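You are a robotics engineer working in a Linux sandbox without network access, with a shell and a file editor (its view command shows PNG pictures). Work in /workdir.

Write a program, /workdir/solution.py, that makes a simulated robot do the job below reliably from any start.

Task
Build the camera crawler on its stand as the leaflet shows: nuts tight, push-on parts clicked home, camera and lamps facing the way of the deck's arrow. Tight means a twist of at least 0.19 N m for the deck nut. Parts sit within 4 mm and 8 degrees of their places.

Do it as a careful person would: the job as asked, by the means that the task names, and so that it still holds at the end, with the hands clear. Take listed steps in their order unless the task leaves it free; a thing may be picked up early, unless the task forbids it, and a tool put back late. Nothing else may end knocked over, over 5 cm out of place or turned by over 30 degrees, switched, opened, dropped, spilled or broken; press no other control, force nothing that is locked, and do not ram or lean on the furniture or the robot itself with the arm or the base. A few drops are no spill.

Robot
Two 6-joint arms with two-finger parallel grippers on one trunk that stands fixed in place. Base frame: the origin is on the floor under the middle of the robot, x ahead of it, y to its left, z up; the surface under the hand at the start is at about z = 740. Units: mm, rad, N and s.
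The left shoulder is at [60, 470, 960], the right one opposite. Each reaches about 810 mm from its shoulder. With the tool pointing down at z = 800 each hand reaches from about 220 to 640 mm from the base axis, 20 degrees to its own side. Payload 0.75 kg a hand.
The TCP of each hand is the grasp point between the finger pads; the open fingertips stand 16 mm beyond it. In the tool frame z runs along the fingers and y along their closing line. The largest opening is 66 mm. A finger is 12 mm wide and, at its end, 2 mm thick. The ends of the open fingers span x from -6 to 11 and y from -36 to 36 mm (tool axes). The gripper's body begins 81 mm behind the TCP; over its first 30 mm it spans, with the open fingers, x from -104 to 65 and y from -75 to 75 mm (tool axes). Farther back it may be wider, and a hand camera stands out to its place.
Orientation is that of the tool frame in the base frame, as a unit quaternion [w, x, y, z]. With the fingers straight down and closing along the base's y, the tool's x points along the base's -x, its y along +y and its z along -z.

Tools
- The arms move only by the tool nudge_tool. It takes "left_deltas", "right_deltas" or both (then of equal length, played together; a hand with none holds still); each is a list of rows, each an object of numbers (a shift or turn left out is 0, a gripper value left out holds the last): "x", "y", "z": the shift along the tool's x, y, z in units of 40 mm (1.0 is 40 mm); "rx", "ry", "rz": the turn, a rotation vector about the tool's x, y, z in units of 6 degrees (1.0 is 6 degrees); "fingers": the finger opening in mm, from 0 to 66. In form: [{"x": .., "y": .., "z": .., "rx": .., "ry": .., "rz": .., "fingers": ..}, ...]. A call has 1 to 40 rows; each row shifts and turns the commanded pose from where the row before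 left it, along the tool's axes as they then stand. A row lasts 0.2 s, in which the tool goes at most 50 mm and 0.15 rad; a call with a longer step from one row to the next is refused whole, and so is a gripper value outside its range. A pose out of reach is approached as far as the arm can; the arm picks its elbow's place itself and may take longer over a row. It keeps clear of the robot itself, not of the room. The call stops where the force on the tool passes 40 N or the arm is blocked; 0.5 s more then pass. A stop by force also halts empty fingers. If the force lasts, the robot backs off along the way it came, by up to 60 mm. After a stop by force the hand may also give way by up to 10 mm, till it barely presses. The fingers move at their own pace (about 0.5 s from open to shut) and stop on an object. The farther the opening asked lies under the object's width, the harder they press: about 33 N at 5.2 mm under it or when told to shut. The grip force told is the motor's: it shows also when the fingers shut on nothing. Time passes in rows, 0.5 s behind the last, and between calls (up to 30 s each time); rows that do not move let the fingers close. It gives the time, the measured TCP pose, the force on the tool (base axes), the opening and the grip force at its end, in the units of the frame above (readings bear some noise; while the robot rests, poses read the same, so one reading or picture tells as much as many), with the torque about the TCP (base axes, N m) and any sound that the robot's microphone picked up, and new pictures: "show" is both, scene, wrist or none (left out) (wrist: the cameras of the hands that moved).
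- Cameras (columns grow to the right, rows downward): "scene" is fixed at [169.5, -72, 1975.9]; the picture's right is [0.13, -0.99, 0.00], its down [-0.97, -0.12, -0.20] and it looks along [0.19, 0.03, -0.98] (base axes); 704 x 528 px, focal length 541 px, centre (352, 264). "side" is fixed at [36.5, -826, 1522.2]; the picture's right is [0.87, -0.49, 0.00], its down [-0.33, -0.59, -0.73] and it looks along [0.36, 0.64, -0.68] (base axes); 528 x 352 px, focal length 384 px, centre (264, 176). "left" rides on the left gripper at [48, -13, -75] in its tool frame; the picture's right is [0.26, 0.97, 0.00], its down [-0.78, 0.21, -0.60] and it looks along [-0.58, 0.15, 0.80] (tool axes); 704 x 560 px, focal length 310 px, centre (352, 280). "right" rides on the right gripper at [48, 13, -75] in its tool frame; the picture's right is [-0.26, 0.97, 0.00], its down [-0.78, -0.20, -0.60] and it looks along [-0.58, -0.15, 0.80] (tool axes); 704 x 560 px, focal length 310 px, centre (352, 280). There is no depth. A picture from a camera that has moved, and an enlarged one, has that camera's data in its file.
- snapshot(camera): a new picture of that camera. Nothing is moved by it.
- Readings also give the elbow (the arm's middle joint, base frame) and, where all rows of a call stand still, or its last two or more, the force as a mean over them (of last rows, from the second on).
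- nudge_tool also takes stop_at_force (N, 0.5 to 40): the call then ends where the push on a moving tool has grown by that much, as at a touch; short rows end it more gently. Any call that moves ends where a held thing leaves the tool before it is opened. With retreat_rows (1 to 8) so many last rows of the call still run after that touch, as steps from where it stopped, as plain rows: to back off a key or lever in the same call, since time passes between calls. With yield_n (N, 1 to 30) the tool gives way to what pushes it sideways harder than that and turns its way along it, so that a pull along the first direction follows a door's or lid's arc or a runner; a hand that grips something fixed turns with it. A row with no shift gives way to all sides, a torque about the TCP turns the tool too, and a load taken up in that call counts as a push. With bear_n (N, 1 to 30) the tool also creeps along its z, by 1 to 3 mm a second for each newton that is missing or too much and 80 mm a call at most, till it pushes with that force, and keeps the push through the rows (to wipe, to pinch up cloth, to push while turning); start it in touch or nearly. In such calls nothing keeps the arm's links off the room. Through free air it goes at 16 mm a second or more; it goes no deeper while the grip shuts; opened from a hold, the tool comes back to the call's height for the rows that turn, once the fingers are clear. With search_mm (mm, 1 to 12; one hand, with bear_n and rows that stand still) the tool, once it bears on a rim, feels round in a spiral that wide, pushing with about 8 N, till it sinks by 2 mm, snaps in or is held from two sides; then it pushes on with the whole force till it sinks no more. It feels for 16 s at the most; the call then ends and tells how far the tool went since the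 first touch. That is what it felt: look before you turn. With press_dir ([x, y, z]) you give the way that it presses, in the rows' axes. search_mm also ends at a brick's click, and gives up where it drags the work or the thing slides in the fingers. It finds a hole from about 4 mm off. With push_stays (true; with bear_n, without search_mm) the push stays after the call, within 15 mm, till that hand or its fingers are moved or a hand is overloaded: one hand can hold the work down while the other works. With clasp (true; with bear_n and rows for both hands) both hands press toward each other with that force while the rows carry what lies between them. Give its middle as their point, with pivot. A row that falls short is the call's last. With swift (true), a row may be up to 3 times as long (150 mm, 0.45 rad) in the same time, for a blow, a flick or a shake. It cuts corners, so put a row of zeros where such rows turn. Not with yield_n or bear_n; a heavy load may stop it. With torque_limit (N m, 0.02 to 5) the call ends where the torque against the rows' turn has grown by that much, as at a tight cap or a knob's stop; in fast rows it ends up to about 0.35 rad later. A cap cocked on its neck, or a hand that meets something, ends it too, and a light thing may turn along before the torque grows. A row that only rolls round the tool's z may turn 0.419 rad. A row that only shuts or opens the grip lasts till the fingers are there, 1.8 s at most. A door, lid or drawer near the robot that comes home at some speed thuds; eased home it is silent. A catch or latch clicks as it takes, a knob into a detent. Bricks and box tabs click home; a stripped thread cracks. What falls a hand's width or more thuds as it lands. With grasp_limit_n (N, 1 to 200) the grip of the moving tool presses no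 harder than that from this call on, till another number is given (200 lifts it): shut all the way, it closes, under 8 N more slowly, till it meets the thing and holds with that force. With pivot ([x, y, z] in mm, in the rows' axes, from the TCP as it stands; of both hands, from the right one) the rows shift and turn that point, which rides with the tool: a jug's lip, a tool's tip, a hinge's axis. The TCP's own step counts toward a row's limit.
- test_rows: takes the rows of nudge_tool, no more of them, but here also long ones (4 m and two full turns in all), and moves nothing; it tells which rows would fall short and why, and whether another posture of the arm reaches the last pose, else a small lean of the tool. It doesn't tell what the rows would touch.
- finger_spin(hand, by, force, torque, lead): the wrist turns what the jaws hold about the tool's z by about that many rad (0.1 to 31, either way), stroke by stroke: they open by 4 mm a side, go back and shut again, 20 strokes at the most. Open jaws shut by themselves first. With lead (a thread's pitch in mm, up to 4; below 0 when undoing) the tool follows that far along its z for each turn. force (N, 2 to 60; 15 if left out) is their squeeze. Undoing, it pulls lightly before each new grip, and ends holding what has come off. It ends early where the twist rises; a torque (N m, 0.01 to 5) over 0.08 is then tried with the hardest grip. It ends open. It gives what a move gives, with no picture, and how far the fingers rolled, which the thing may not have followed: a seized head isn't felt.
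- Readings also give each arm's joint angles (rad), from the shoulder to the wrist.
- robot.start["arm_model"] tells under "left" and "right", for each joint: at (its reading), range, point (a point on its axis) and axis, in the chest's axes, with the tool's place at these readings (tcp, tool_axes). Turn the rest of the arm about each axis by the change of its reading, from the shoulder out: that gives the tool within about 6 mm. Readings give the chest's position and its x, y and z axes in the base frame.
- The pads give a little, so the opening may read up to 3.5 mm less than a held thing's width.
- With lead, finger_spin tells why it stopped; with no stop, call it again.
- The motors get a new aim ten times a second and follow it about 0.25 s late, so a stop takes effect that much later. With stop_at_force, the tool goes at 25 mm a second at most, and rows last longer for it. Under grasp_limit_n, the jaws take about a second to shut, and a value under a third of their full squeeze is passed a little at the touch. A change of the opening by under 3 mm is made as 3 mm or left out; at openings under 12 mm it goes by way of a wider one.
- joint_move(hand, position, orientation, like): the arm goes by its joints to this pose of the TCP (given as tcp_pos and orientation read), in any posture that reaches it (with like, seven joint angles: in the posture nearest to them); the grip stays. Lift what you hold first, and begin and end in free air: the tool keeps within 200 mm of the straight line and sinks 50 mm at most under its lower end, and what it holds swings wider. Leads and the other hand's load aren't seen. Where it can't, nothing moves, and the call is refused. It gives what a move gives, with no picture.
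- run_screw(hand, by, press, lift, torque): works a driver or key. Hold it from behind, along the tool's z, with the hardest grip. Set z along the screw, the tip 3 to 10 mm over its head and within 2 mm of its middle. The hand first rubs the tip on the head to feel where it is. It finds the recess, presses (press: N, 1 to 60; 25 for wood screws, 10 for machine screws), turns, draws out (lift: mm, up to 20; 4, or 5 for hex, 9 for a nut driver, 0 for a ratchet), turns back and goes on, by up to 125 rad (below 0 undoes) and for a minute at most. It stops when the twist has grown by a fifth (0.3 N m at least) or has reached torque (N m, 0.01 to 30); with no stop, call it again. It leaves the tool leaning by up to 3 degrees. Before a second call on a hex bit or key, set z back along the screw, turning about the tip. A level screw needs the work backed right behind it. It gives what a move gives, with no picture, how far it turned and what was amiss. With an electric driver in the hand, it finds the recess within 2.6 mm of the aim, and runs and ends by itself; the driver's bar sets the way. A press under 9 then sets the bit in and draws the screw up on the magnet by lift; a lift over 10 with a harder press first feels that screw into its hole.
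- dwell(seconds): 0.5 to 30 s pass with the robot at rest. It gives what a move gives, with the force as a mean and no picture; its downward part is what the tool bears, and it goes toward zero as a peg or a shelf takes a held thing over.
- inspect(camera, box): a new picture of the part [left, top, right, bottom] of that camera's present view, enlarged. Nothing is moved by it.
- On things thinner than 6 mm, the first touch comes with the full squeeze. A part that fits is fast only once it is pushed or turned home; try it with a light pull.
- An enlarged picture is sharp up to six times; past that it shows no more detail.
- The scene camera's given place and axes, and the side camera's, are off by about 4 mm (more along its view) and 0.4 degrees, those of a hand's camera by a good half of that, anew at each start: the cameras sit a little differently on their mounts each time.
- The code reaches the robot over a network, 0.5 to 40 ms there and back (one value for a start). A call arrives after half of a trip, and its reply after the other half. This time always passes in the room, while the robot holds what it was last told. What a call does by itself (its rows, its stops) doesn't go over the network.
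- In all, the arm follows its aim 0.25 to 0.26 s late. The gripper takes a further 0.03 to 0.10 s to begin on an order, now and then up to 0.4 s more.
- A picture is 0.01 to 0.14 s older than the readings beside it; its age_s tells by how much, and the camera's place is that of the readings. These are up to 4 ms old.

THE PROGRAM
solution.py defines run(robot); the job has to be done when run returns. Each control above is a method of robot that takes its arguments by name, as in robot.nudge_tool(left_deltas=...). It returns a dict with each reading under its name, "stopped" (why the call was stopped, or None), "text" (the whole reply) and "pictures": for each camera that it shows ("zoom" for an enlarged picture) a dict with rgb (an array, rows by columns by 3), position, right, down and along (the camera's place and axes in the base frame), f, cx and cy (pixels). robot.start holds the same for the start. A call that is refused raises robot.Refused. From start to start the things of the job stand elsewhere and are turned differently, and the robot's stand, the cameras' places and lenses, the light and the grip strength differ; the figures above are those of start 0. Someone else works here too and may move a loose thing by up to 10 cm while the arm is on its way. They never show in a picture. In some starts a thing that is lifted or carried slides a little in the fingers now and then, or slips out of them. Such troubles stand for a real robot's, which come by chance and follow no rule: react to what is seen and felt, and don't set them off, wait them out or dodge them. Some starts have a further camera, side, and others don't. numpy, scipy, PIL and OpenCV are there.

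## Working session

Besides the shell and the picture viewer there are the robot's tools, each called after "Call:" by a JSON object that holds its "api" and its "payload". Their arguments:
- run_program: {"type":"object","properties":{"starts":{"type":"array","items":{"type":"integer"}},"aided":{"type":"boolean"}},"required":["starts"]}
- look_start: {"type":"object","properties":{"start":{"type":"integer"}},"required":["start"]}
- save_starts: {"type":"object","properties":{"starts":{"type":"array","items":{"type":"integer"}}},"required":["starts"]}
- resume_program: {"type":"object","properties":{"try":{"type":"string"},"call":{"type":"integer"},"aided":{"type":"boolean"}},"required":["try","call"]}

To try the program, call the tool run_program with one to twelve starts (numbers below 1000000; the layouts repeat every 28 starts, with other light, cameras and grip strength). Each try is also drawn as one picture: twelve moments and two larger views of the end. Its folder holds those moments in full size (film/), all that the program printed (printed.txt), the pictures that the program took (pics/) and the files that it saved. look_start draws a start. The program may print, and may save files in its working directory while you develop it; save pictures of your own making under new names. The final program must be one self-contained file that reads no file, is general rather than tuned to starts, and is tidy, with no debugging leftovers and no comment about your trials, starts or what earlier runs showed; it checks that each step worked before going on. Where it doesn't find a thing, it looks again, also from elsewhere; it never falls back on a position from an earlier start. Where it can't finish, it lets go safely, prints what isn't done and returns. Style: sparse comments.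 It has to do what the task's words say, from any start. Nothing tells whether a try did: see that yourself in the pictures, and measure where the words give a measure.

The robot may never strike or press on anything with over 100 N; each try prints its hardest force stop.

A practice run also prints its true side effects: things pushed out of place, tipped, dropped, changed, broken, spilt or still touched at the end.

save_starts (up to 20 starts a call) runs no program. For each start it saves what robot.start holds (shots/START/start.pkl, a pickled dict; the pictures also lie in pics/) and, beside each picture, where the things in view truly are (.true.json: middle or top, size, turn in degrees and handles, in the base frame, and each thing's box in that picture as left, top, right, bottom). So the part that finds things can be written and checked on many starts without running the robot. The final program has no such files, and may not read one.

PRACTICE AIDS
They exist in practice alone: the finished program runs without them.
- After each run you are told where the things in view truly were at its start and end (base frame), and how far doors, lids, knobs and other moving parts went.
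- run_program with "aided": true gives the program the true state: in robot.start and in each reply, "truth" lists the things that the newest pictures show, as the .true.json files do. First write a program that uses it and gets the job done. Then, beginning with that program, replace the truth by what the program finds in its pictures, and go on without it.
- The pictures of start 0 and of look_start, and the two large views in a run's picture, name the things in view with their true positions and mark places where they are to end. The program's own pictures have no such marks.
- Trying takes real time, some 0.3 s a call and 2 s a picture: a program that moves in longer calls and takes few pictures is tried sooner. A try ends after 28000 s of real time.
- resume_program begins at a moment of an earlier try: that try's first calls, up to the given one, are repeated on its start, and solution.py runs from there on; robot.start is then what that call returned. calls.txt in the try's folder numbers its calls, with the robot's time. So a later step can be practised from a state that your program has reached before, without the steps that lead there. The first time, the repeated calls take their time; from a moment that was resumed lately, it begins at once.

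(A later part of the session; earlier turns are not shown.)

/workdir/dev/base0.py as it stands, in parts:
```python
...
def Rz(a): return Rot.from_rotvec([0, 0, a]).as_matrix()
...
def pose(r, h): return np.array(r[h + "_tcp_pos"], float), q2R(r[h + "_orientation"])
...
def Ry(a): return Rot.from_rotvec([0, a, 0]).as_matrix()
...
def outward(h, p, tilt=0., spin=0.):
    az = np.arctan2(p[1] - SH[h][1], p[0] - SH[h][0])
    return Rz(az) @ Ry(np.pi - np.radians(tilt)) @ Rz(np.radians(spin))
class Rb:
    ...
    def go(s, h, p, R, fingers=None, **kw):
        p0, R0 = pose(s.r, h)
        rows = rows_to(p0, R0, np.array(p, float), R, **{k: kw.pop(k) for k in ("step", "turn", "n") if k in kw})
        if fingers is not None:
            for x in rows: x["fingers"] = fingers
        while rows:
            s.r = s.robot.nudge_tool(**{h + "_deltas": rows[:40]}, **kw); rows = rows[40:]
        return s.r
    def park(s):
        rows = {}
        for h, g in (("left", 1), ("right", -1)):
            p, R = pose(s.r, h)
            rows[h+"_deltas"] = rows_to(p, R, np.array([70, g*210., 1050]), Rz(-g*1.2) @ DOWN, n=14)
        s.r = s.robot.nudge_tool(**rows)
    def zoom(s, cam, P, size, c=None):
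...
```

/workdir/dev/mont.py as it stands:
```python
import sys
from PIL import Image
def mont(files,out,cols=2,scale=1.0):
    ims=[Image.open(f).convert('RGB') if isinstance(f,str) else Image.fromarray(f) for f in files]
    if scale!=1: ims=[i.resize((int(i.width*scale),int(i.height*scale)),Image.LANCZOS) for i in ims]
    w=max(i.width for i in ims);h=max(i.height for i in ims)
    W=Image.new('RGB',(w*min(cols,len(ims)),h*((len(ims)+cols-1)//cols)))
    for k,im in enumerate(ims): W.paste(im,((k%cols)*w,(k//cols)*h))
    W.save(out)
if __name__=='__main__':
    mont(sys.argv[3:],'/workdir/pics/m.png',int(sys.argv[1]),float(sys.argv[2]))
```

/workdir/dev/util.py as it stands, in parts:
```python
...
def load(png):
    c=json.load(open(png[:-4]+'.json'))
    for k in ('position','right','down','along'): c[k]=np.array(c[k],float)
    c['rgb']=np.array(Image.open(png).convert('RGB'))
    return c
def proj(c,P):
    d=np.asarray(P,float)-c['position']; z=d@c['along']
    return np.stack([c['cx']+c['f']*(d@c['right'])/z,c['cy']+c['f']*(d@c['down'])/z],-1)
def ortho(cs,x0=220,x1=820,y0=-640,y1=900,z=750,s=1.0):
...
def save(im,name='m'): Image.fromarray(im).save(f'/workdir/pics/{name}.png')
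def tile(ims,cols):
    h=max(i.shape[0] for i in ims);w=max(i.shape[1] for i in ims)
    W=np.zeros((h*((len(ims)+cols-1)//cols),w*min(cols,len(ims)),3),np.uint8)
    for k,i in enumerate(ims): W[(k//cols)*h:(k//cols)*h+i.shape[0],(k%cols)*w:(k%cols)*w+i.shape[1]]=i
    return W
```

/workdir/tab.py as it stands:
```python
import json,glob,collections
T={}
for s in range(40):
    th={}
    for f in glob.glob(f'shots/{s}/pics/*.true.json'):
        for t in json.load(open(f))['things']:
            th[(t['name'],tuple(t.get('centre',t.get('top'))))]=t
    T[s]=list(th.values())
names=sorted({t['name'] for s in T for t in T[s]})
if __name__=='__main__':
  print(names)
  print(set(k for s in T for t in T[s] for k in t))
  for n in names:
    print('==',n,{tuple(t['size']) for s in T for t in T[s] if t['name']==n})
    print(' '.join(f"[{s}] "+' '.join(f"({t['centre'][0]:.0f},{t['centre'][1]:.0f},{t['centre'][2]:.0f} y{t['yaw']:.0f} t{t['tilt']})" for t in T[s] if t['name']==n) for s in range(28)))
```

Call:
{"api": "run_program", "payload": {"starts": [0]}}

```text
start 0: the program ran to its end; ended at 44 s after 48 calls; force stops 0; side effects: none; picture: runs/006_start0/film.png
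truly, at the start (base frame, mm): work stand middle [512.0, -15.0, 768.0], turned -118.0 degrees; crawler chassis middle [436.0, 473.0, 776.0], turned 159.0 degrees; drive wheel unit middle [479.0, -251.0, 787.0], turned -90.0 degrees; drive wheel unit middle [479.0, -339.0, 787.0], turned -90.0 degrees; drive wheel unit middle [361.0, -71.0, 768.0], turned -97.0 degrees; drive wheel unit middle [652.0, -465.0, 769.0], turned -70.0 degrees; battery pack middle [492.0, 161.0, 760.0], turned 112.0 degrees; crawler bumper middle [296.0, -490.0, 757.0], turned -171.0 degrees; crawler bumper middle [404.0, -541.0, 750.0], turned 56.0 degrees; crawler deck middle [541.0, 292.0, 766.0], turned 2.0 degrees; roll bar middle [467.0, -413.0, 799.0], turned 0.0 degrees; roll bar middle [467.0, -459.0, 799.0], turned 0.0 degrees; radio receiver middle [313.0, 339.0, 761.0], turned 157.0 degrees; mast camera middle [479.0, -162.0, 760.0], turned 3.0 degrees; deck nut middle [317.0, -165.0, 752.0], turned 86.0 degrees; deck nut middle [695.0, -302.0, 752.0], turned -116.0 degrees
truly, at the end (base frame, mm): work stand middle [512.0, -15.0, 768.0], turned -118.0 degrees; crawler chassis middle [436.0, 473.0, 776.0], turned 159.0 degrees; drive wheel unit middle [479.0, -251.0, 787.0], turned -90.0 degrees; drive wheel unit middle [479.0, -339.0, 787.0], turned -90.0 degrees; drive wheel unit middle [361.0, -71.0, 768.0], turned -97.0 degrees; drive wheel unit middle [652.0, -465.0, 769.0], turned -70.0 degrees; battery pack middle [492.0, 161.0, 760.0], turned 112.0 degrees; crawler bumper middle [296.0, -490.0, 757.0], turned -171.0 degrees; crawler bumper middle [404.0, -541.0, 750.0], turned 56.0 degrees; crawler deck middle [541.0, 292.0, 766.0], turned 2.0 degrees; roll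 bar middle [467.0, -413.0, 799.0], turned 0.0 degrees; roll bar middle [467.0, -459.0, 799.0], turned 0.0 degrees; radio receiver middle [313.0, 339.0, 761.0], turned 157.0 degrees; mast camera middle [479.0, -162.0, 760.0], turned 3.0 degrees; deck nut middle [317.0, -165.0, 752.0], turned 86.0 degrees; deck nut middle [695.0, -302.0, 752.0], turned -116.0 degrees
 -0.39] [4.9, 3.3, 0.4] None
shift [0, -1, 0] 27.3 [-0.1  1.4 -0.6] [-0.18 -0.18 -0.39] [7.3, 6.9, 0.8] None
shift [0, -1, 0] 28.1 [-0.6  1.1 -0.8] [-0.22 -0.08 -0.39] [8.8, 7.1, 1.1] None
shift [0, -1, 0] 28.8 [-0.5  1.1 -0.8] [-0.22 -0.08 -0.39] [8.3, 6.3, 0.4] None
shift [0, 0, -1] 29.5 [-0.6  1.  -1.3] [-0.22 -0.08 -0.39] [7.2, 6.9, 0.6] None
shift [0, 0, -1] 30.3 [-0.8  1.  -1.9] [-0.18 -0.18 -0.39] [7.1, 7.3, 0.6] None
shift [0, 0, -1] 31.0 [-0.9  0.9 -2.2] [-0.18 -0.18 -0.39] [7.2, 6.9, 0.1] None
shift [0, 0, -1] 31.8 [-0.5  1.1 -2.2] [-0.18 -0.18 -0.39] [5.6, 4.2, 1.5] None
shift [0, 0, -1] 32.5 [-0.6  0.2 -3.5] [-0.07 -0.15 -0.53] [5.7, 5.4, 1.6] None
shift [0, 0, 1] 33.2 [-0.6  0.1 -3.5] [-0.07 -0.15 -0.53] [4.7, 4.7, 1.0] None
shift [0, 0, 1] 34.0 [-1.  -0.2 -3.5] [-0.22 -0.08 -0.39] [4.3, 3.7, -0.9] None
shift [0, 0, 1] 34.7 [-1.  -0.3 -3.5] [-0.22 -0.08 -0.39] [4.0, 3.3, -0.6] None
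shift [0, 0, 1] 35.5 [-1.7 -1.2 -3.2] [-0.44  0.21 -0.53] [1.9, 2.1, -2.1] None
shift [0, 0, 1] 36.2 [-2.  -1.5 -3.1] [-0.48  0.32 -0.53] [1.7, 2.7, -3.2] None
shift [0, 0, 1] 37.0 [-2.1 -1.6 -2.9] [-0.48  0.32 -0.53] [1.7, 1.5, -3.1] None
shift [5, 0, 0] 37.7 [ 1.5 -2.4  0.9] [-0.22 -0.08 -0.42] [-5.1, -3.3, -2.1] None
shift [-5, 0, 0] 38.4 [ 1.7 -2.2  0.8] [-0.18 -0.18 -0.42] [8.1, 6.8, 0.5] None
shift [0, 0, 10] 39.2 [-2.  -5.2  5.3] [-0.7   0.61 -0.53] [0.8, 0.0, -4.9] None
shift [0, 0, -10] 39.9 [ 1.  -2.4  3.8] [ 0.01 -0.36 -0.39] [5.9, 4.7, 1.4] None
shift [0, 0, -10] 41.5 [ 1.5 -1.8 -1.4] [ 0.41 -0.83 -0.39] [2.3, 2.3, 2.3] None
shift [0, 0, -10] 43.8 [  2.1  -1.1 -10.7] [ 0.49 -1.04 -0.39] [-0.3, 0.1, 2.5] None
clock: 43.8
left_tcp_pos: [70.6, 211.3, 1049.8]
left_orientation: [0.004, 0.563, 0.826, 0.003]
left_ft_force: [-0.4, -1.0, 0.2]
left_mean force: [0.35, -1.23, 0.1]
left_wrist_torque: [-0.03, 0.02, 0.07]
left_grip_width: 66.0
left_finger_force: 0.0
left_joint angles: [1.536, -0.33, 0.0, 1.946, -0.009, 1.525, 0.339]
left_elbow: [59.0, 511.0, 1262.9]
right_tcp_pos: [402.1, -201.1, 939.3]
right_orientation: [0.01, -0.326, 0.945, 0.001]
right_ft_force: [-0.3, 0.1, 2.5]
right_mean force: [0.48, 0.1, 3.21]
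right_wrist_torque: [-0.07, 0.06, 0.03]
right_grip_width: 66.0
right_finger_force: 0.1
right_joint angles: [0.667, 0.298, 0.0, 1.576, -0.003, 1.248, 0.003]
right_elbow: [174.0, -380.0, 1229.1]
right joints allow a turn about the tool's z of: [2.967, -2.967]
chest position: [0.0, -0.1, 960.0]
chest axes: [[1.0, 0.0, 0.0], [0.0, 1.0, 0.0], [0.0, 0.0, 1.0]]
```

```bash
cd /workdir; head -27 runs/006_start0/printed.txt
```

```text
go 5.5 [-4.4  1.9 -3. ] [0.21 0.8  0.55] [-7.7, -4.5, -1.4] None
zero 6.3 [-3.7  2.8 -2.8] [0.31 0.84 0.55] [-7.0, -6.1, -1.6] None
zero 7.0 [-3.6  2.9 -2.7] [0.31 0.84 0.55] [-7.6, -4.5, -1.7] None
zero 7.7 [-3.2  3.3 -3. ] [0.31 0.84 0.55] [-8.0, -5.4, -2.0] None
dwell 10.3 [-3.   3.5 -3.1] [0.31 0.84 0.55] [-5.3, -4.5, -1.7] None
again 11.0 [-1.5  1.1 -2.8] [0.21 0.8  0.34] [-6.2, -4.3, -2.4] None
again 11.8 [ 1.9  0.  -2. ] [-0.29 -0.22  0.34] [1.6, 1.7, -1.0] None
again 12.5 [ 1.7 -0.2 -1.9] [-0.32 -0.11  0.08] [3.0, 3.3, -1.5] None
shift [1, 0, 0] 13.2 [ 1.5 -0.4 -1.8] [-0.32 -0.11  0.08] [2.3, 1.4, -1.7] None
shift [1, 0, 0] 14.0 [ 1.1 -0.6 -2. ] [-0.36 -0.01  0.08] [-2.6, -1.5, -3.0] None
shift [1, 0, 0] 14.7 [ 1.2 -0.6 -1.8] [-0.25  0.03  0.08] [-1.7, -1.5, -3.3] None
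shift [1, 0, 0] 15.5 [ 1.7 -0.5 -0.9] [-0.25  0.03  0.08] [-3.3, -2.6, -3.6] None
shift [1, 0, 0] 16.2 [ 2.3 -0.5 -0.2] [-0.22 -0.08  0.08] [-4.8, -4.1, -4.0] None
shift [-1, 0, 0] 16.9 [ 2.5 -0.3  1.1] [-0.22 -0.08  0.08] [-2.2, -0.8, -1.9] None
shift [-1, 0, 0] 17.7 [ 2.8 -0.1  1.1] [-0.18 -0.18  0.08] [2.6, 1.8, 0.1] None
shift [-1, 0, 0] 18.4 [2.9 0.1 1.2] [-0.07 -0.15  0.08] [4.3, 3.8, -0.2] None
shift [-1, 0, 0] 19.2 [3.2 0.3 1.2] [-0.03 -0.25 -0.03] [6.2, 5.1, 1.5] None
shift [-1, 0, 0] 19.9 [ 2.7 -0.2  0.4] [-0.07 -0.15 -0.17] [7.9, 6.0, 0.3] None
shift [-1, 0, 0] 20.6 [ 2.5 -0.4 -0.5] [-0.22 -0.08 -0.17] [8.1, 5.3, 0.4] None
shift [0, 1, 0] 21.4 [ 2.4 -0.5 -0.4] [-0.22 -0.08 -0.28] [6.4, 4.3, 0.3] None
shift [0, 1, 0] 22.1 [ 2.2 -0.5 -0.4] [-0.18 -0.18 -0.39] [4.6, 2.1, 0.2] None
shift [0, 1, 0] 22.9 [ 1.2  0.5 -0.1] [-0.18 -0.18 -0.39] [4.7, 2.6, -0.5] None
shift [0, 1, 0] 23.6 [0.6 0.7 0.1] [-0.22 -0.08 -0.39] [1.8, 0.5, -1.6] None
shift [0, 1, 0] 24.4 [-0.4  1.1 -0.2] [-0.25  0.03 -0.39] [-2.6, -3.0, -2.4] None
shift [0, -1, 0] 25.1 [-0.1  1.5 -0.1] [-0.22 -0.08 -0.39] [3.0, 2.6, -0.8] None
shift [0, -1, 0] 25.8 [-0.1  1.5 -0.1] [-0.22 -0.08 -0.39] [3.5, 2.3, -0.6] None
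shift [0, -1, 0] 26.6 [0.  1.6 0. ] [-0.18 -0.18 -0.39] [4.9, 3.3, 0.4] None
```

```bash
cd /workdir; cat dev/base0.py > solution.py; cat >> solution.py <<'EOF'
def run(robot):
    b = Rb(robot); b.park()
    c = robot.snapshot(camera="scene")["pictures"]["scene"]
    T = {}
    for t in robot.start["truth"]: T.setdefault(t["name"], []).append(t)
    for n in ("work stand", "crawler chassis", "crawler deck"):
        b.zoom("scene", T[n][0]["centre"], 100, c)
    def visit(h, P, size, views):
        P = np.array(P, float)
        for tilt, spin, back, off in views:
            R = outward(h, P, tilt, spin)
            p = P - R[:, 2] * back + R[:, 0] * off
            cur = pose(b.r, h)[0]
            b.go(h, [cur[0], cur[1], max(cur[2], 900)], pose(b.r, h)[1], fingers=66)
            b.go(h, [p[0], p[1], max(p[2], 900)], R)
            b.go(h, p, R, show="wrist")
            print(h, P, tilt, spin, pose(b.r, h)[0] - p, b.r["stopped"])
    V = [(0, 0, 90, 30), (0, 90, 90, 30), (0, -90, 90, 30), (0, 165, 90, 30), (35, 0, 90, 0)]
    visit("left", T["crawler chassis"][0]["centre"], 250, V)
    visit("left", T["crawler deck"][0]["centre"], 250, V)
    visit("left", T["work stand"][0]["centre"], 250, [(20, 0, 100, 30), (45, 0, 110, 0)])
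    b.go("left", [300, 300, 1000], outward("left", [300, 300, 1000])); b.go("left", [100, 250, 1000], outward("left", [100, 250, 1000]))
    visit("right", T["drive wheel unit"][0]["centre"], 100, [(0, 0, 80, 30), (0, 90, 80, 30), (0, -90, 80, 30), (0, 165, 80, 30), (40, 0, 80, 0)])
    visit("right", T["mast camera"][0]["centre"], 100, [(0, 0, 70, 20), (0, 90, 70, 20), (0, -90, 70, 20), (0, 165, 70, 20)])
    visit("right", [340, -225, 760], 100, [(0, 0, 70, 10), (0, 90, 70, 10), (0, -90, 70, 10), (0, 165, 70, 10), (40, 0, 70, 0)])
    visit("right", [400, -190, 780], 100, [(45, 0, 70, 0)])
    visit("right", [517, -363, 800], 100, [(30, 0, 100, 0), (0, 90, 100, 0)])
    visit("right", [440, -450, 760], 100, [(0, 0, 70, 10), (0, 90, 70, 10), (0, -90, 70, 10)])
EOF
python3 - <<'EOF'
import sys; sys.path.insert(0,'dev')
from util import *
d='runs/005_start6'
o=ortho([load(f) for f in [d+'/pics/002_scene.png']+sorted(glob.glob(d+'/pics/*zoom.png'))],y0=-620,y1=760,x0=240,x1=780,s=1)
print(o.shape)
EOF
```

```text
(540, 1380, 3)
```

Call:
{"api": "run_program", "payload": {"starts": [4], "aided": true}}

```text
start 4: the program ran to its end; ended at 147 s after 103 calls; force stops 0; side effects: none; picture: runs/007_start4/film.png
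truly, at the start (base frame, mm): work stand middle [521.0, 21.0, 768.0], turned -90.0 degrees; crawler chassis middle [502.0, 465.0, 777.0], turned 170.0 degrees; drive wheel unit middle [366.0, -119.0, 768.0], turned -163.0 degrees; drive wheel unit middle [527.0, -285.0, 787.0], turned -91.0 degrees; drive wheel unit middle [619.0, -199.0, 787.0], turned -91.0 degrees; drive wheel unit middle [617.0, -287.0, 787.0], turned -91.0 degrees; battery pack middle [410.0, 216.0, 762.0], turned 84.0 degrees; crawler bumper middle [783.0, -473.0, 750.0], turned -118.0 degrees; crawler bumper middle [340.0, -366.0, 759.0], turned -96.0 degrees; crawler deck middle [555.0, 243.0, 769.0], turned -2.0 degrees; roll bar middle [514.0, -359.0, 799.0], turned -1.0 degrees; roll bar middle [513.0, -405.0, 799.0], turned -1.0 degrees; radio receiver middle [419.0, 132.0, 752.0], turned -83.0 degrees; mast camera middle [584.0, -488.0, 760.0], turned -139.0 degrees; deck nut middle [401.0, -11.0, 752.0], turned -12.0 degrees; deck nut middle [377.0, -280.0, 761.0], turned -55.0 degrees
truly, at the end (base frame, mm): work stand middle [521.0, 21.0, 768.0], turned -90.0 degrees; crawler chassis middle [502.0, 465.0, 777.0], turned 170.0 degrees; drive wheel unit middle [366.0, -119.0, 768.0], turned -163.0 degrees; drive wheel unit middle [527.0, -285.0, 787.0], turned -91.0 degrees; drive wheel unit middle [619.0, -199.0, 787.0], turned -91.0 degrees; drive wheel unit middle [617.0, -287.0, 787.0], turned -91.0 degrees; battery pack middle [410.0, 216.0, 762.0], turned 84.0 degrees; crawler bumper middle [783.0, -473.0, 750.0], turned -118.0 degrees; crawler bumper middle [340.0, -366.0, 759.0], turned -96.0 degrees; crawler deck middle [555.0, 243.0, 769.0], turned -2.0 degrees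; roll bar middle [514.0, -359.0, 799.0], turned -1.0 degrees; roll bar middle [513.0, -405.0, 799.0], turned -1.0 degrees; radio receiver middle [419.0, 132.0, 752.0], turned -83.0 degrees; mast camera middle [584.0, -488.0, 760.0], turned -139.0 degrees; deck nut middle [401.0, -11.0, 752.0], turned -12.0 degrees; deck nut middle [377.0, -280.0, 761.0], turned -55.0 degrees
left [502. 465. 777.] 0 0 [6.5  0.16 4.8 ] None
left [502. 465. 777.] 0 90 [ 5.46 -0.8   4.5 ] None
left [502. 465. 777.] 0 -90 [ 3.24 33.1  28.5 ] None
left [502. 465. 777.] 0 165 [ 3.14 -0.54  4.5 ] None
left [502. 465. 777.] 35 0 [2.62 1.72 8.18] None
left [555. 243. 769.] 0 0 [ 4.17 -1.21  5.7 ] None
left [555. 243. 769.] 0 90 [ 4.69 -1.47  6.3 ] None
left [555. 243. 769.] 0 -90 [13.81 29.27 34.1 ] None
left [555. 243. 769.] 0 165 [ 3.62 -0.08  4.6 ] None
left [555. 243. 769.] 35 0 [ 1.22 -2.52 12.28] None
left [521.  21. 768.] 20 0 [ 1.6  -4.83  4.99] None
left [521.  21. 768.] 45 0 [ 2.72 -1.57 15.92] None
right [ 366. -119.  768.] 0 0 [3.91 8.41 4.7 ] None
right [ 366. -119.  768.] 0 90 [3.01 4.09 5.5 ] None
right [ 366. -119.  768.] 0 -90 [-24.41  24.01  45.  ] None
right [ 366. -119.  768.] 0 165 [3.31 5.15 5.7 ] None
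right [ 366. -119.  768.] 40 0 [ 3.29 -0.14  5.32] None
right [ 584. -488.  760.] 0 0 [ 6.09 -0.99  8.  ] None
right [ 584. -488.  760.] 0 90 [ 5.41 -1.49  6.5 ] None
right [ 584. -488.  760.] 0 -90 [ 2.69 23.49 62.4 ] None
right [ 584. -488.  760.] 0 165 [6.92 1.79 5.6 ] None
right [ 340. -225.  760.] 0 0 [ 257.43 -236.61   55.9 ] None
right [ 340. -225.  760.] 0 90 [0.29 2.57 8.  ] None
right [ 340. -225.  760.] 0 -90 [ 6.81  4.13 12.4 ] None
right [ 340. -225.  760.] 0 165 [ 2.44 -0.91 71.2 ] None
right [ 340. -225.  760.] 40 0 [3.26 4.63 7.68] None
right [ 400. -190.  780.] 45 0 [6.21 6.87 6.8 ] None
right [ 517. -363.  800.] 30 0 [3.78 0.4  4.5 ] None
right [ 517. -363.  800.] 0 90 [1.1 1.  2.3] None
right [ 440. -450.  760.] 0 0 [ 1.89 -0.17  8.1 ] None
right [ 440. -450.  760.] 0 90 [8.33 1.91 9.  ] None
right [ 440. -450.  760.] 0 -90 [ 1.47 10.09 65.8 ] None
```

```bash
cd /workdir; ls runs/007_start4/pics/*.png | xargs -n1 basename | tr '\n' ' '; cd runs/007_start4/pics; L=($(ls *left.png)); python3 /workdir/dev/mont.py 3 0.95 ${L[1]} ${L[2]} ${L[5]} ${L[6]} ${L[7]} ${L[10]}; cp /workdir/pics/m.png /workdir/pics/m2.png; python3 /workdir/dev/mont.py 3 0.95 *zoom.png
```

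```text
000_left.png 000_right.png 000_scene.png 000_side.png 002_scene.png 003_zoom.png 004_zoom.png 005_zoom.png 008_left.png 012_left.png 016_left.png 019_left.png 023_left.png 026_left.png 030_left.png 034_left.png 037_left.png 041_left.png 044_left.png 048_left.png 054_right.png 058_right.png 061_right.png 065_right.png 069_right.png 072_right.png 076_right.png 080_right.png 084_right.png 087_right.png 091_right.png 095_right.png 098_right.png 102_right.png 106_right.png 109_right.png 113_right.png 117_right.png 120_right.png 124_right.png 
```

View /workdir/pics/m2.png

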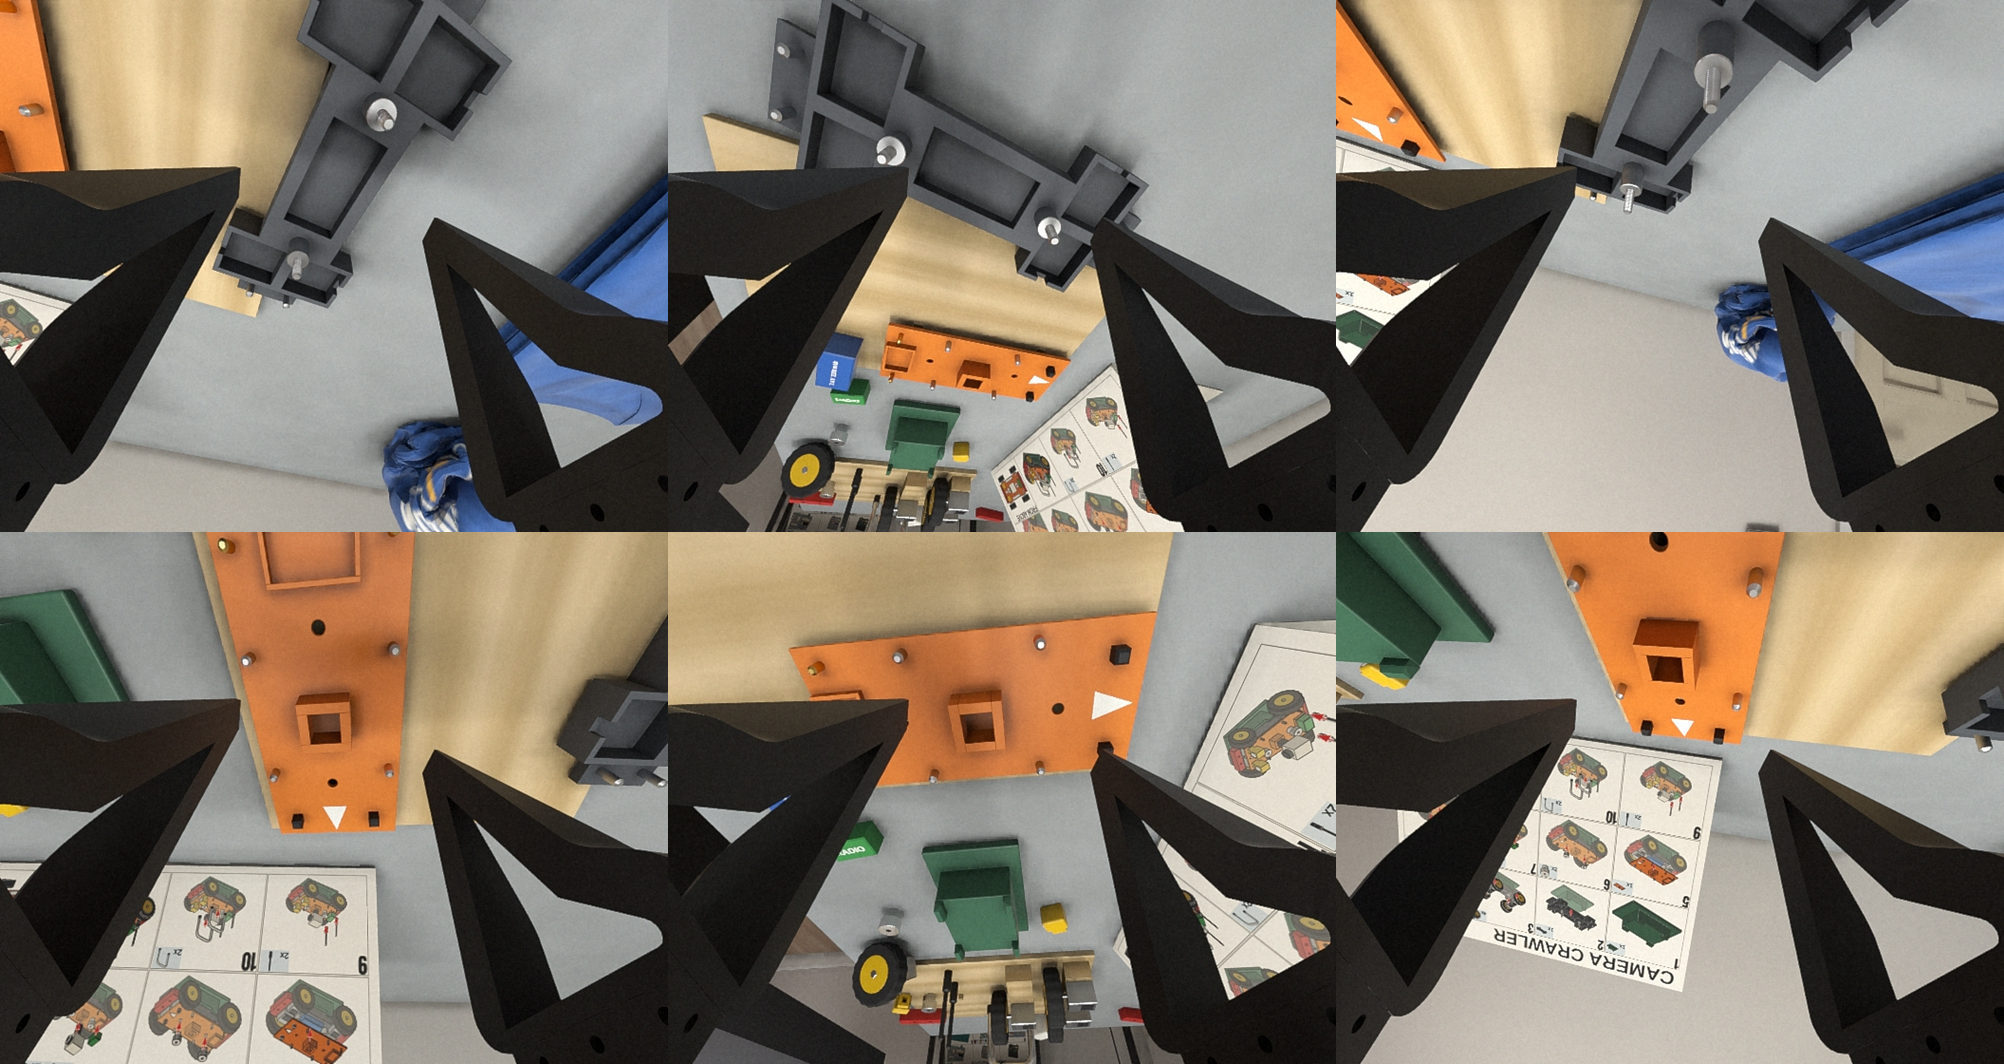

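View /workdir/pics/m.png

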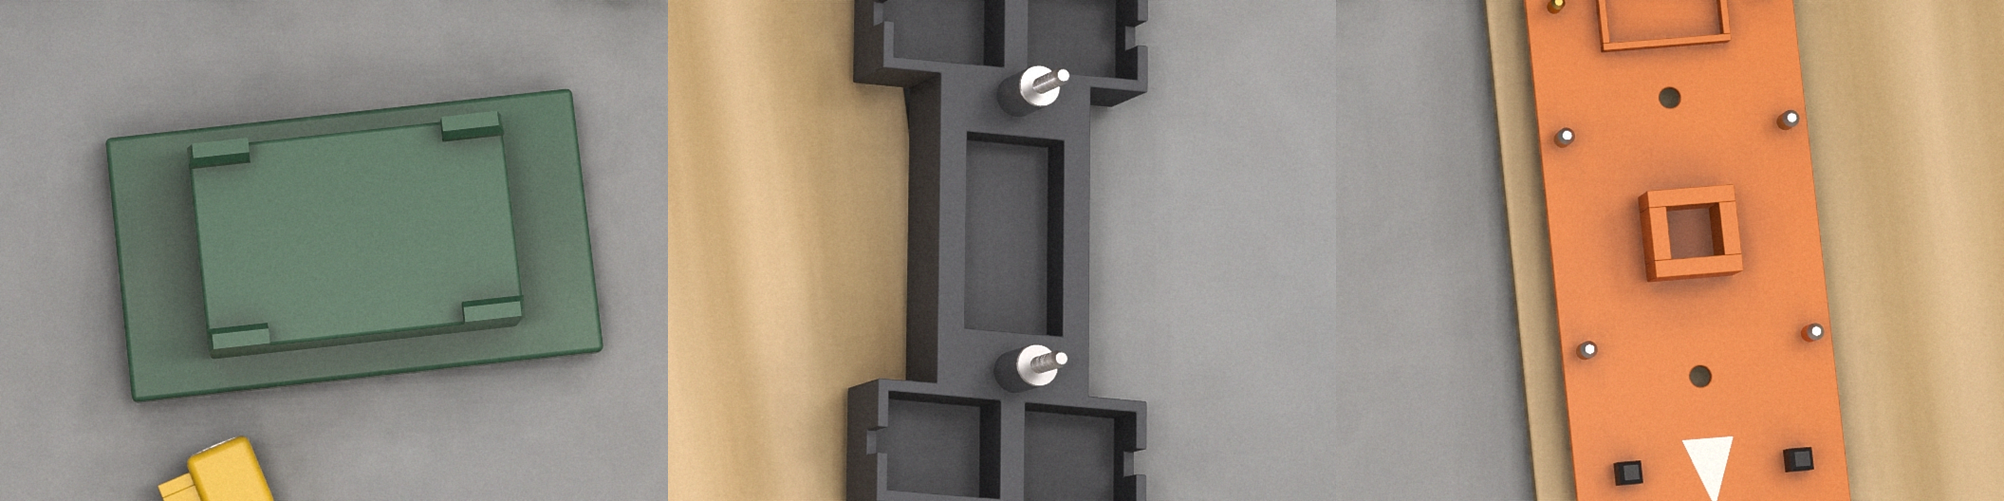

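```bash
cd /workdir/runs/007_start4/pics; python3 /workdir/dev/mont.py 3 0.95 054_right.png 058_right.png 065_right.png 072_right.png 076_right.png 084_right.png 091_right.png 102_right.png 113_right.png
```

```text
(no output)
```

View /workdir/pics/m.png

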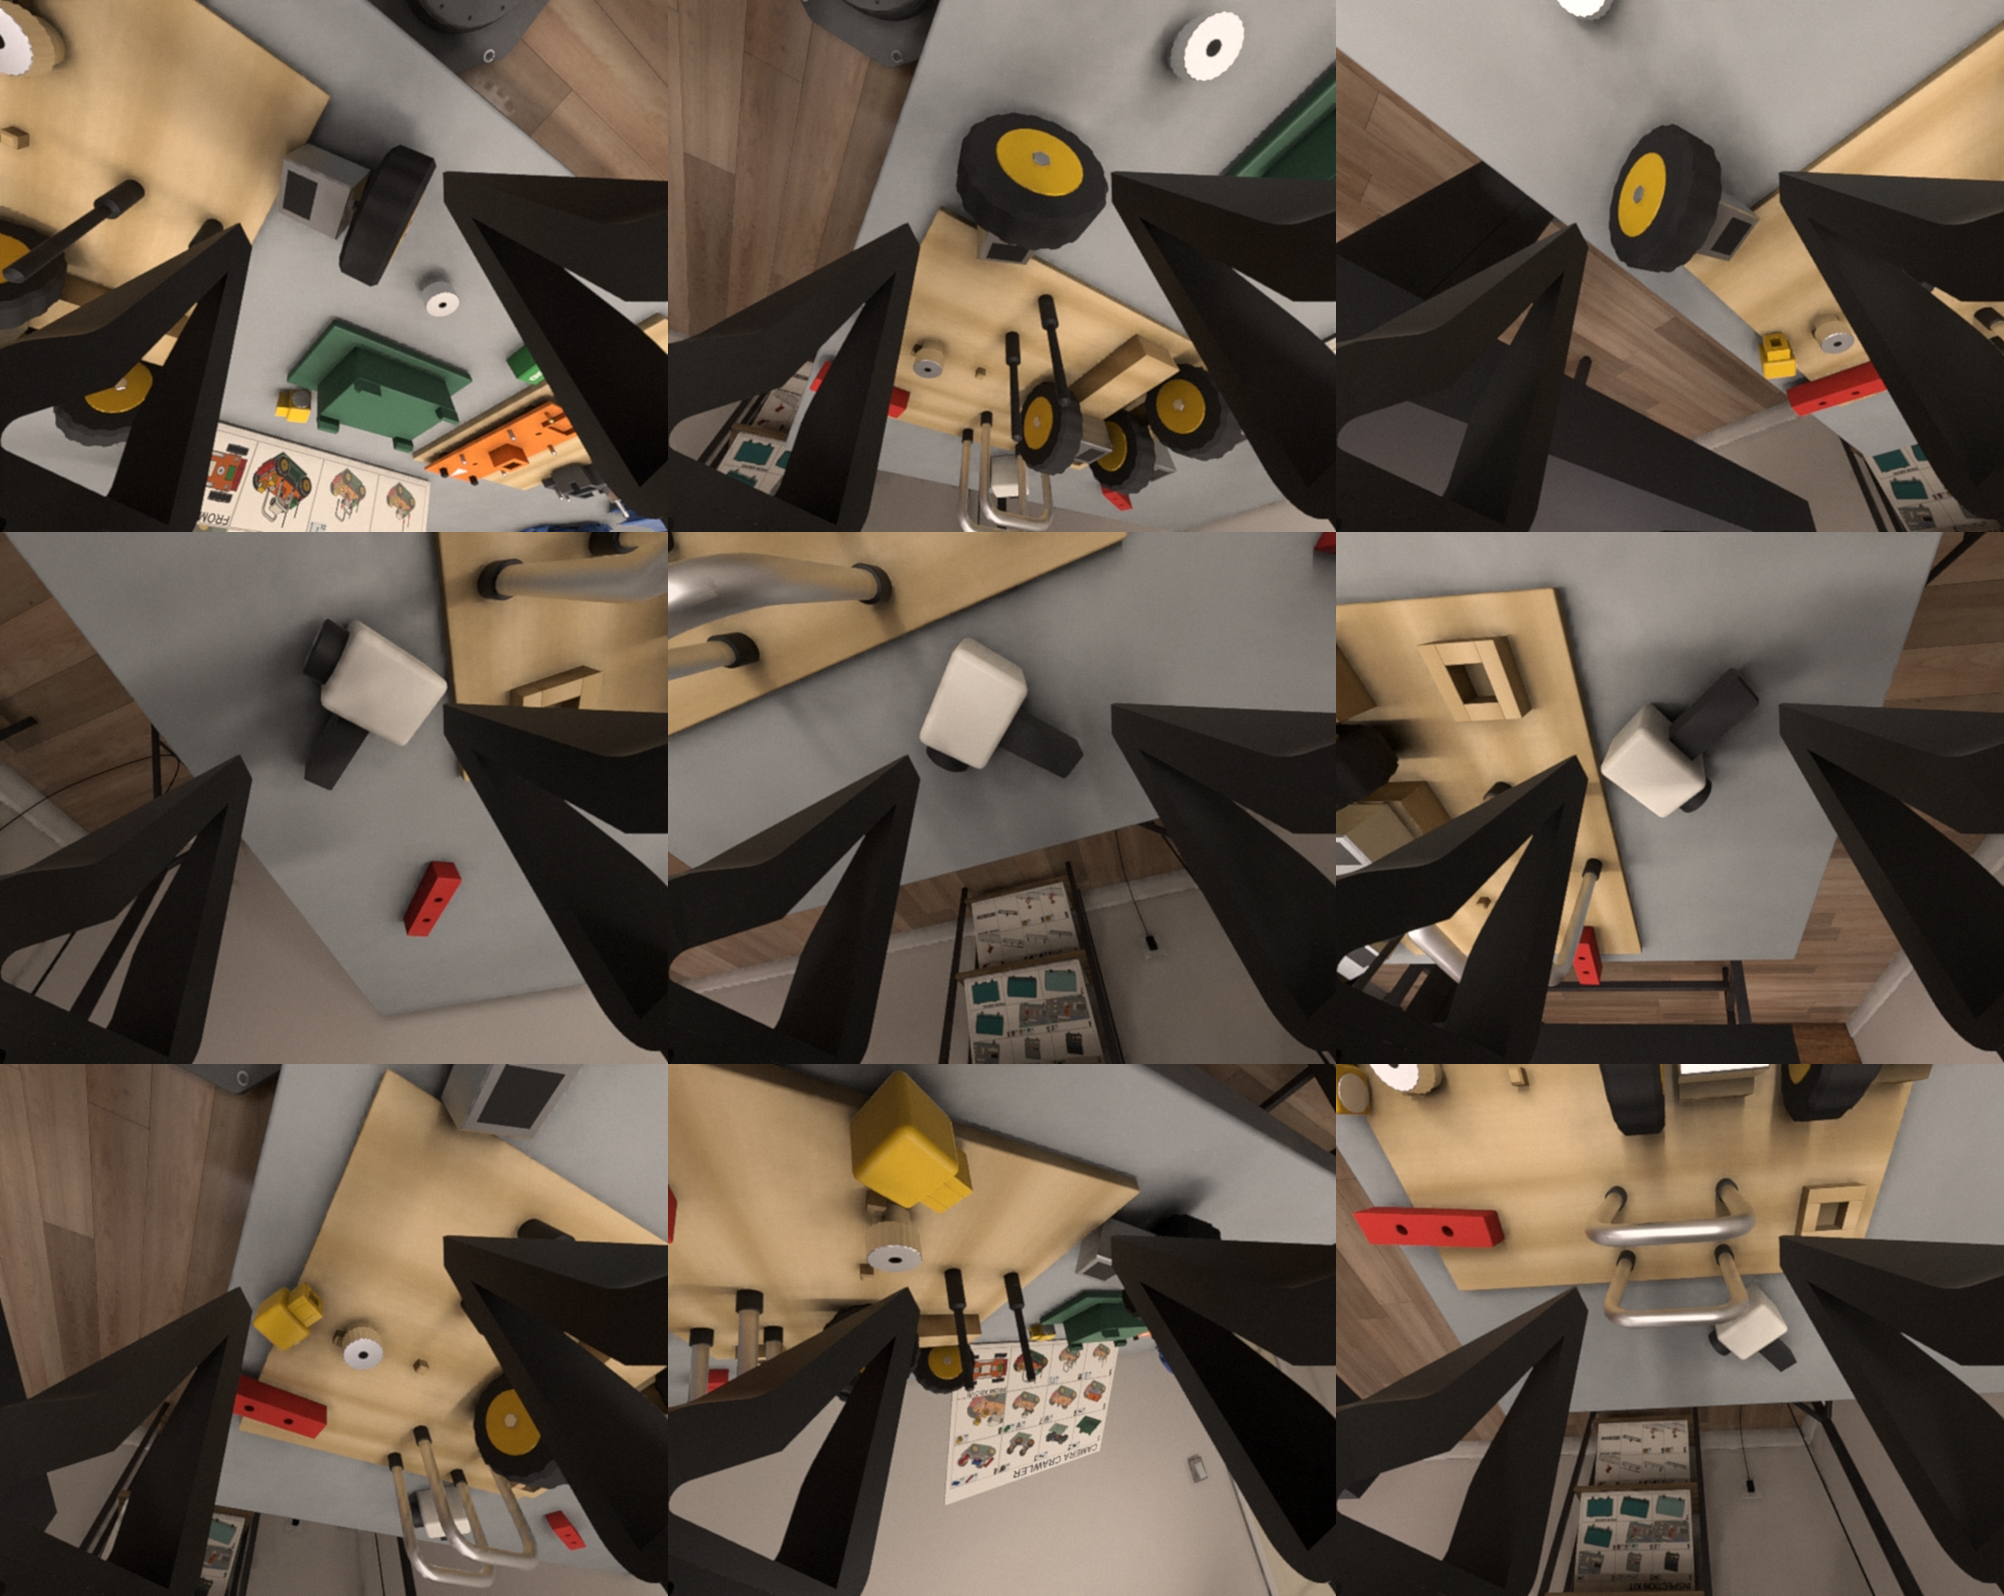

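```bash
cd /workdir
cat > dev/p1_geom.py <<'EOF'
import itertools
from collections import namedtuple

import cv2
import numpy as np
from scipy.spatial import ConvexHull
from scipy.spatial.transform import Rotation

EX, EY, EZ = np.eye(3)
DEG = np.pi / 180
TABLE = 740.0


# ---------------------------------------------------------------- frames

def unit(v):
    v = np.asarray(v, float)
    return v / (np.linalg.norm(v, axis=-1, keepdims=True) + 1e-12)


def norm(v):
    return float(np.linalg.norm(v))


def rot(vector):
    return cv2.Rodrigues(np.asarray(vector, float))[0]


def rotvec(R):
    return Rotation.from_matrix(R[:3, :3]).as_rotvec()


def frame(p=(0, 0, 0), R=None):
    T = np.eye(4)
    T[:3, 3] = p
    if R is not None:
        T[:3, :3] = R
    return T


def shift(x=0.0, y=0.0, z=0.0):
    return frame((x, y, z))


def turn(axis, degrees):
    return frame(R=rot(np.asarray(axis) * degrees * DEG))


def inv(T):
    return frame(-T[:3, :3].T @ T[:3, 3], T[:3, :3].T)


def apply(T, points):
    return np.asarray(points, float) @ T[:3, :3].T + T[:3, 3]


def moved(T, step):
    """T shifted by step[:3] and turned by step[3:] about its own origin, in the outer axes."""
    return frame(T[:3, 3] + step[:3], rot(step[3:]) @ T[:3, :3])


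def gap(A, B):
    """The step that takes A to B."""
    return np.r_[B[:3, 3] - A[:3, 3], rotvec(B[:3, :3] @ A[:3, :3].T)]


def angle(a, b):
    return float(np.degrees(np.arccos(np.clip(unit(a) @ unit(b), -1, 1))))


def align(a, b):
    """The least turn that takes direction a to b."""
    return rot(unit(np.cross(a, b)) * angle(a, b) * DEG)


def heading(T):
    return float(np.degrees(np.arctan2(T[1, 0] - T[0, 1], T[0, 0] + T[1, 1])))


def skew(v):
    return np.array([[0, -v[2], v[1]], [v[2], 0, -v[0]], [-v[1], v[0], 0.0]])


# ---------------------------------------------------------------- solids

Solid = namedtuple("Solid", "planes corners paint axis radius rounding")
PLANES = 14


def hull(points, paint, rounding=0.0):
    points = np.asarray(points, float)
    faces = ConvexHull(points).equations
    planes = faces[np.unique(faces.round(5) + 0.0, axis=0, return_index=True)[1]]
    return Solid(planes, points, paint, None, 0.0, rounding)


def box(xs, ys, zs, paint, rounding=0.0):
    return hull(list(itertools.product(xs, ys, zs)), paint, rounding)


def rod(a, b, radius, paint, rims=True):
    a, b = np.array(a, float), np.array(b, float)
    w = unit(b - a)
    u = unit(np.cross(w, EZ if abs(w[2]) < 0.9 else EX))
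    corners = [c + radius * (i * u + j * np.cross(w, u)) for c in (a, b) for i in (-1, 1) for j in (-1, 1)]
    planes = np.array([np.r_[-w, w @ a], np.r_[w, -w @ b]])
    return Solid(planes, np.array(corners), paint, (a, b), radius, 0.0 if rims else 1.0)


def peg(x, y, zs, radius, paint):
    return rod((x, y, zs[0]), (x, y, zs[1]), radius, paint)


def walls(x, y, inner, thick, zs, paint):
    (a, b), t = inner, thick
    return [box((x + s * a, x + s * (a + t)), (y - b - t, y + b + t), zs, paint) for s in (-1, 1)] + \
           [box((x - a, x + a), (y + s * b, y + s * (b + t)), zs, paint) for s in (-1, 1)]


def solid_edges(s, pitch):
    """Rows of point, tangent, two face normals, rounding and radius along the solid's edges."""
    def along(a, b, n1, n2, rounding, radius):
        t = (np.arange(n := max(2, round(norm(b - a) / pitch)))[:, None] + 0.5) / n
        return np.c_[a + t * (b - a), np.tile(np.r_[unit(b - a), n1, n2, rounding, radius], (n, 1))]

    rows = []
    if s.axis is None:
        on = np.abs(s.corners @ s.planes[:, :3].T + s.planes[:, 3]) < 1e-4
        for i, j in itertools.combinations(range(len(s.corners)), 2):
            faces = np.flatnonzero(on[i] & on[j])
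            if len(faces) == 2 and norm(s.corners[i] - s.corners[j]) > 1:
                rows.append(along(s.corners[i], s.corners[j], *s.planes[faces, :3], s.rounding, 0))
        return np.vstack(rows)
    a, b = s.axis
    w = unit(b - a)
    if norm(b - a) > 1:
        rows += [along(a, b, w, w, 0, side * s.radius) for side in (-1, 1)]
    if not s.rounding:
        n = max(12, round(2 * np.pi * s.radius / pitch))
        u, t = unit(s.corners[2] - s.corners[0]), np.arange(n)[:, None] * 2 * np.pi / n
        out = np.cos(t) * u + np.sin(t) * np.cross(w, u)
        for c, cap in ((a, -w), (b, w)):
            rows.append(np.c_[c + s.radius * out, np.cross(w, out), out, np.tile(np.r_[cap, 0, 0], (n, 1))])
    return np.vstack(rows)


class Shape:
    """A union of convex solids, with sample points along its edges."""

    def __init__(self, solids, pitch=2.0):
        self.solids = solids
        self.planes = np.zeros((len(solids), max(len(s.planes) for s in solids), 4))
        self.planes[:, :, 3] = -1e6
        for i, s in enumerate(solids):
            self.planes[i, :len(s.planes)] = s.planes
        self.lo = np.array([s.corners.min(0) for s in solids])
        self.hi = np.array([s.corners.max(0) for s in solids])
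        pick = np.array(list(itertools.product((0, 1), repeat=3)), bool)
        self.corners = np.where(pick, self.hi[:, None], self.lo[:, None])
        self.middle = (self.lo.min(0) + self.hi.max(0)) / 2
        self.reach = norm(self.hi.max(0) - self.middle)
        self.radius = np.array([s.radius for s in solids])
        self.base = np.array([s.axis[0] if s.axis else EZ for s in solids])
        self.axis = np.array([unit(s.axis[1] - s.axis[0]) if s.axis else EZ for s in solids])
        self.paint = np.array([s.paint for s in solids])
        edges = np.vstack([solid_edges(s, pitch) for s in solids])
        outer = edges[:, :3] + 0.02 * (edges[:, 6:9] + edges[:, 9:12])
        self.edges = edges[(edges[:, 13] != 0) | (self.distance(outer) > 0)]

    def distance(self, points):
        """A lower bound of each point's distance from the shape; below zero inside."""
        d = (np.einsum("nc,mkc->nmk", points, self.planes[:, :, :3], optimize=True) + self.planes[:, :, 3]).max(2)
        tube = self.radius > 0
        if tube.any():
            off = np.linalg.norm(np.cross(points[:, None] - self.base[tube], self.axis[tube]), axis=2)
            d[:, tube] = np.maximum(d[:, tube], off - self.radius[tube])
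        return d.min(1)

    def cast(self, T, rays):
        """Depth, paint and normal where rays (z = 1) from a camera meet the shape, which stands at T before it."""
        depth, paint, normal = np.full(len(rays), np.inf), np.full(len(rays), -1), np.zeros((len(rays), 3))
        c = apply(T, self.corners)
        uv = c[..., :2] / np.maximum(c[..., 2:], 0.5)
        lo, hi = uv.min(1), uv.max(1)
        near = (rays[:, :1] >= lo[:, 0]) & (rays[:, :1] <= hi[:, 0]) & (rays[:, 1:2] >= lo[:, 1]) & (rays[:, 1:2] <= hi[:, 1])
        i, j = np.nonzero(near & (c[..., 2].max(1) > 1))
        if not len(i):
            return depth, paint, normal
        eye, d = inv(T)[:3, 3], rays[i] @ T[:3, :3]
        slope = np.einsum("nkc,nc->nk", self.planes[j, :, :3], d) + 1e-12
        t = -(self.planes[..., :3] @ eye + self.planes[..., 3])[j] / slope
        enter = np.where(slope < 0, t, -np.inf)
        face = enter.argmax(1)
        t0, t1, n = enter.max(1), np.where(slope > 0, t, np.inf).min(1), self.planes[j, face, :3]
        k = np.flatnonzero(self.radius[j] > 0)
        if len(k):
            w, o = self.axis[j[k]], eye - self.base[j[k]]
            o, e = o - w * (o * w).sum(1)[:, None], d[k] - w * (d[k] * w).sum(1)[:, None]
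            a, b = (e * e).sum(1) + 1e-12, (o * e).sum(1)
            disc = b * b - a * ((o * o).sum(1) - self.radius[j[k]] ** 2)
            root = np.sqrt(np.abs(disc))
            first = np.where(disc > 0, (-b - root) / a, 1e9)
            n[k] = np.where((first > t0[k])[:, None], unit(o + first[:, None] * e), n[k])
            t0[k], t1[k] = np.maximum(t0[k], first), np.minimum(t1[k], (-b + root) / a)
        hit = np.flatnonzero((t0 < t1) & (t0 > 1))
        hit = hit[np.argsort(-t0[hit], kind="stable")]
        depth[i[hit]], paint[i[hit]], normal[i[hit]] = t0[hit], self.paint[j[hit]], n[hit] @ T[:3, :3].T
        return depth, paint, normal
EOF
python3 - <<'EOF'
import sys; sys.path.insert(0,'dev')
from util import *
d='runs/007_start4/pics/'
def rect(c,ctr,yaw,z,hx,hy,s=0.25):
    X,Y=np.meshgrid(np.arange(-hx,hx,s),np.arange(hy,-hy,-s))
    a=np.radians(yaw); P=np.stack([ctr[0]+X*np.cos(a)-Y*np.sin(a),ctr[1]+X*np.sin(a)+Y*np.cos(a),np.full_like(X,z)],-1)
    uv=(proj(c,P)-0.5).astype(np.float32); o=cv2.remap(c['rgb'],uv[...,0],uv[...,1],cv2.INTER_CUBIC)
    for x in range(-hx//10*10+10,hx,10):
        u=int((x+hx)/s); cv2.line(o,(u,0),(u,8),(0,255,255)); cv2.putText(o,str(x),(u-8,20),0,0.35,(0,255,255))
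    for y in range(-hy//10*10+10,hy,10):
        v=int((hy-y)/s); cv2.line(o,(0,v),(8,v),(0,255,255)); cv2.putText(o,str(y),(10,v+4),0,0.35,(0,255,255))
    return o
a=rect(load(d+'003_zoom.png'),(521,21),-90,790,110,60)
b=rect(load(d+'004_zoom.png'),(502,465),170,772,110,60)
c=rect(load(d+'005_zoom.png'),(555,243),-2,762,110,60)
save(tile([a,b,c],2))
EOF
```

```text
(no output)
```

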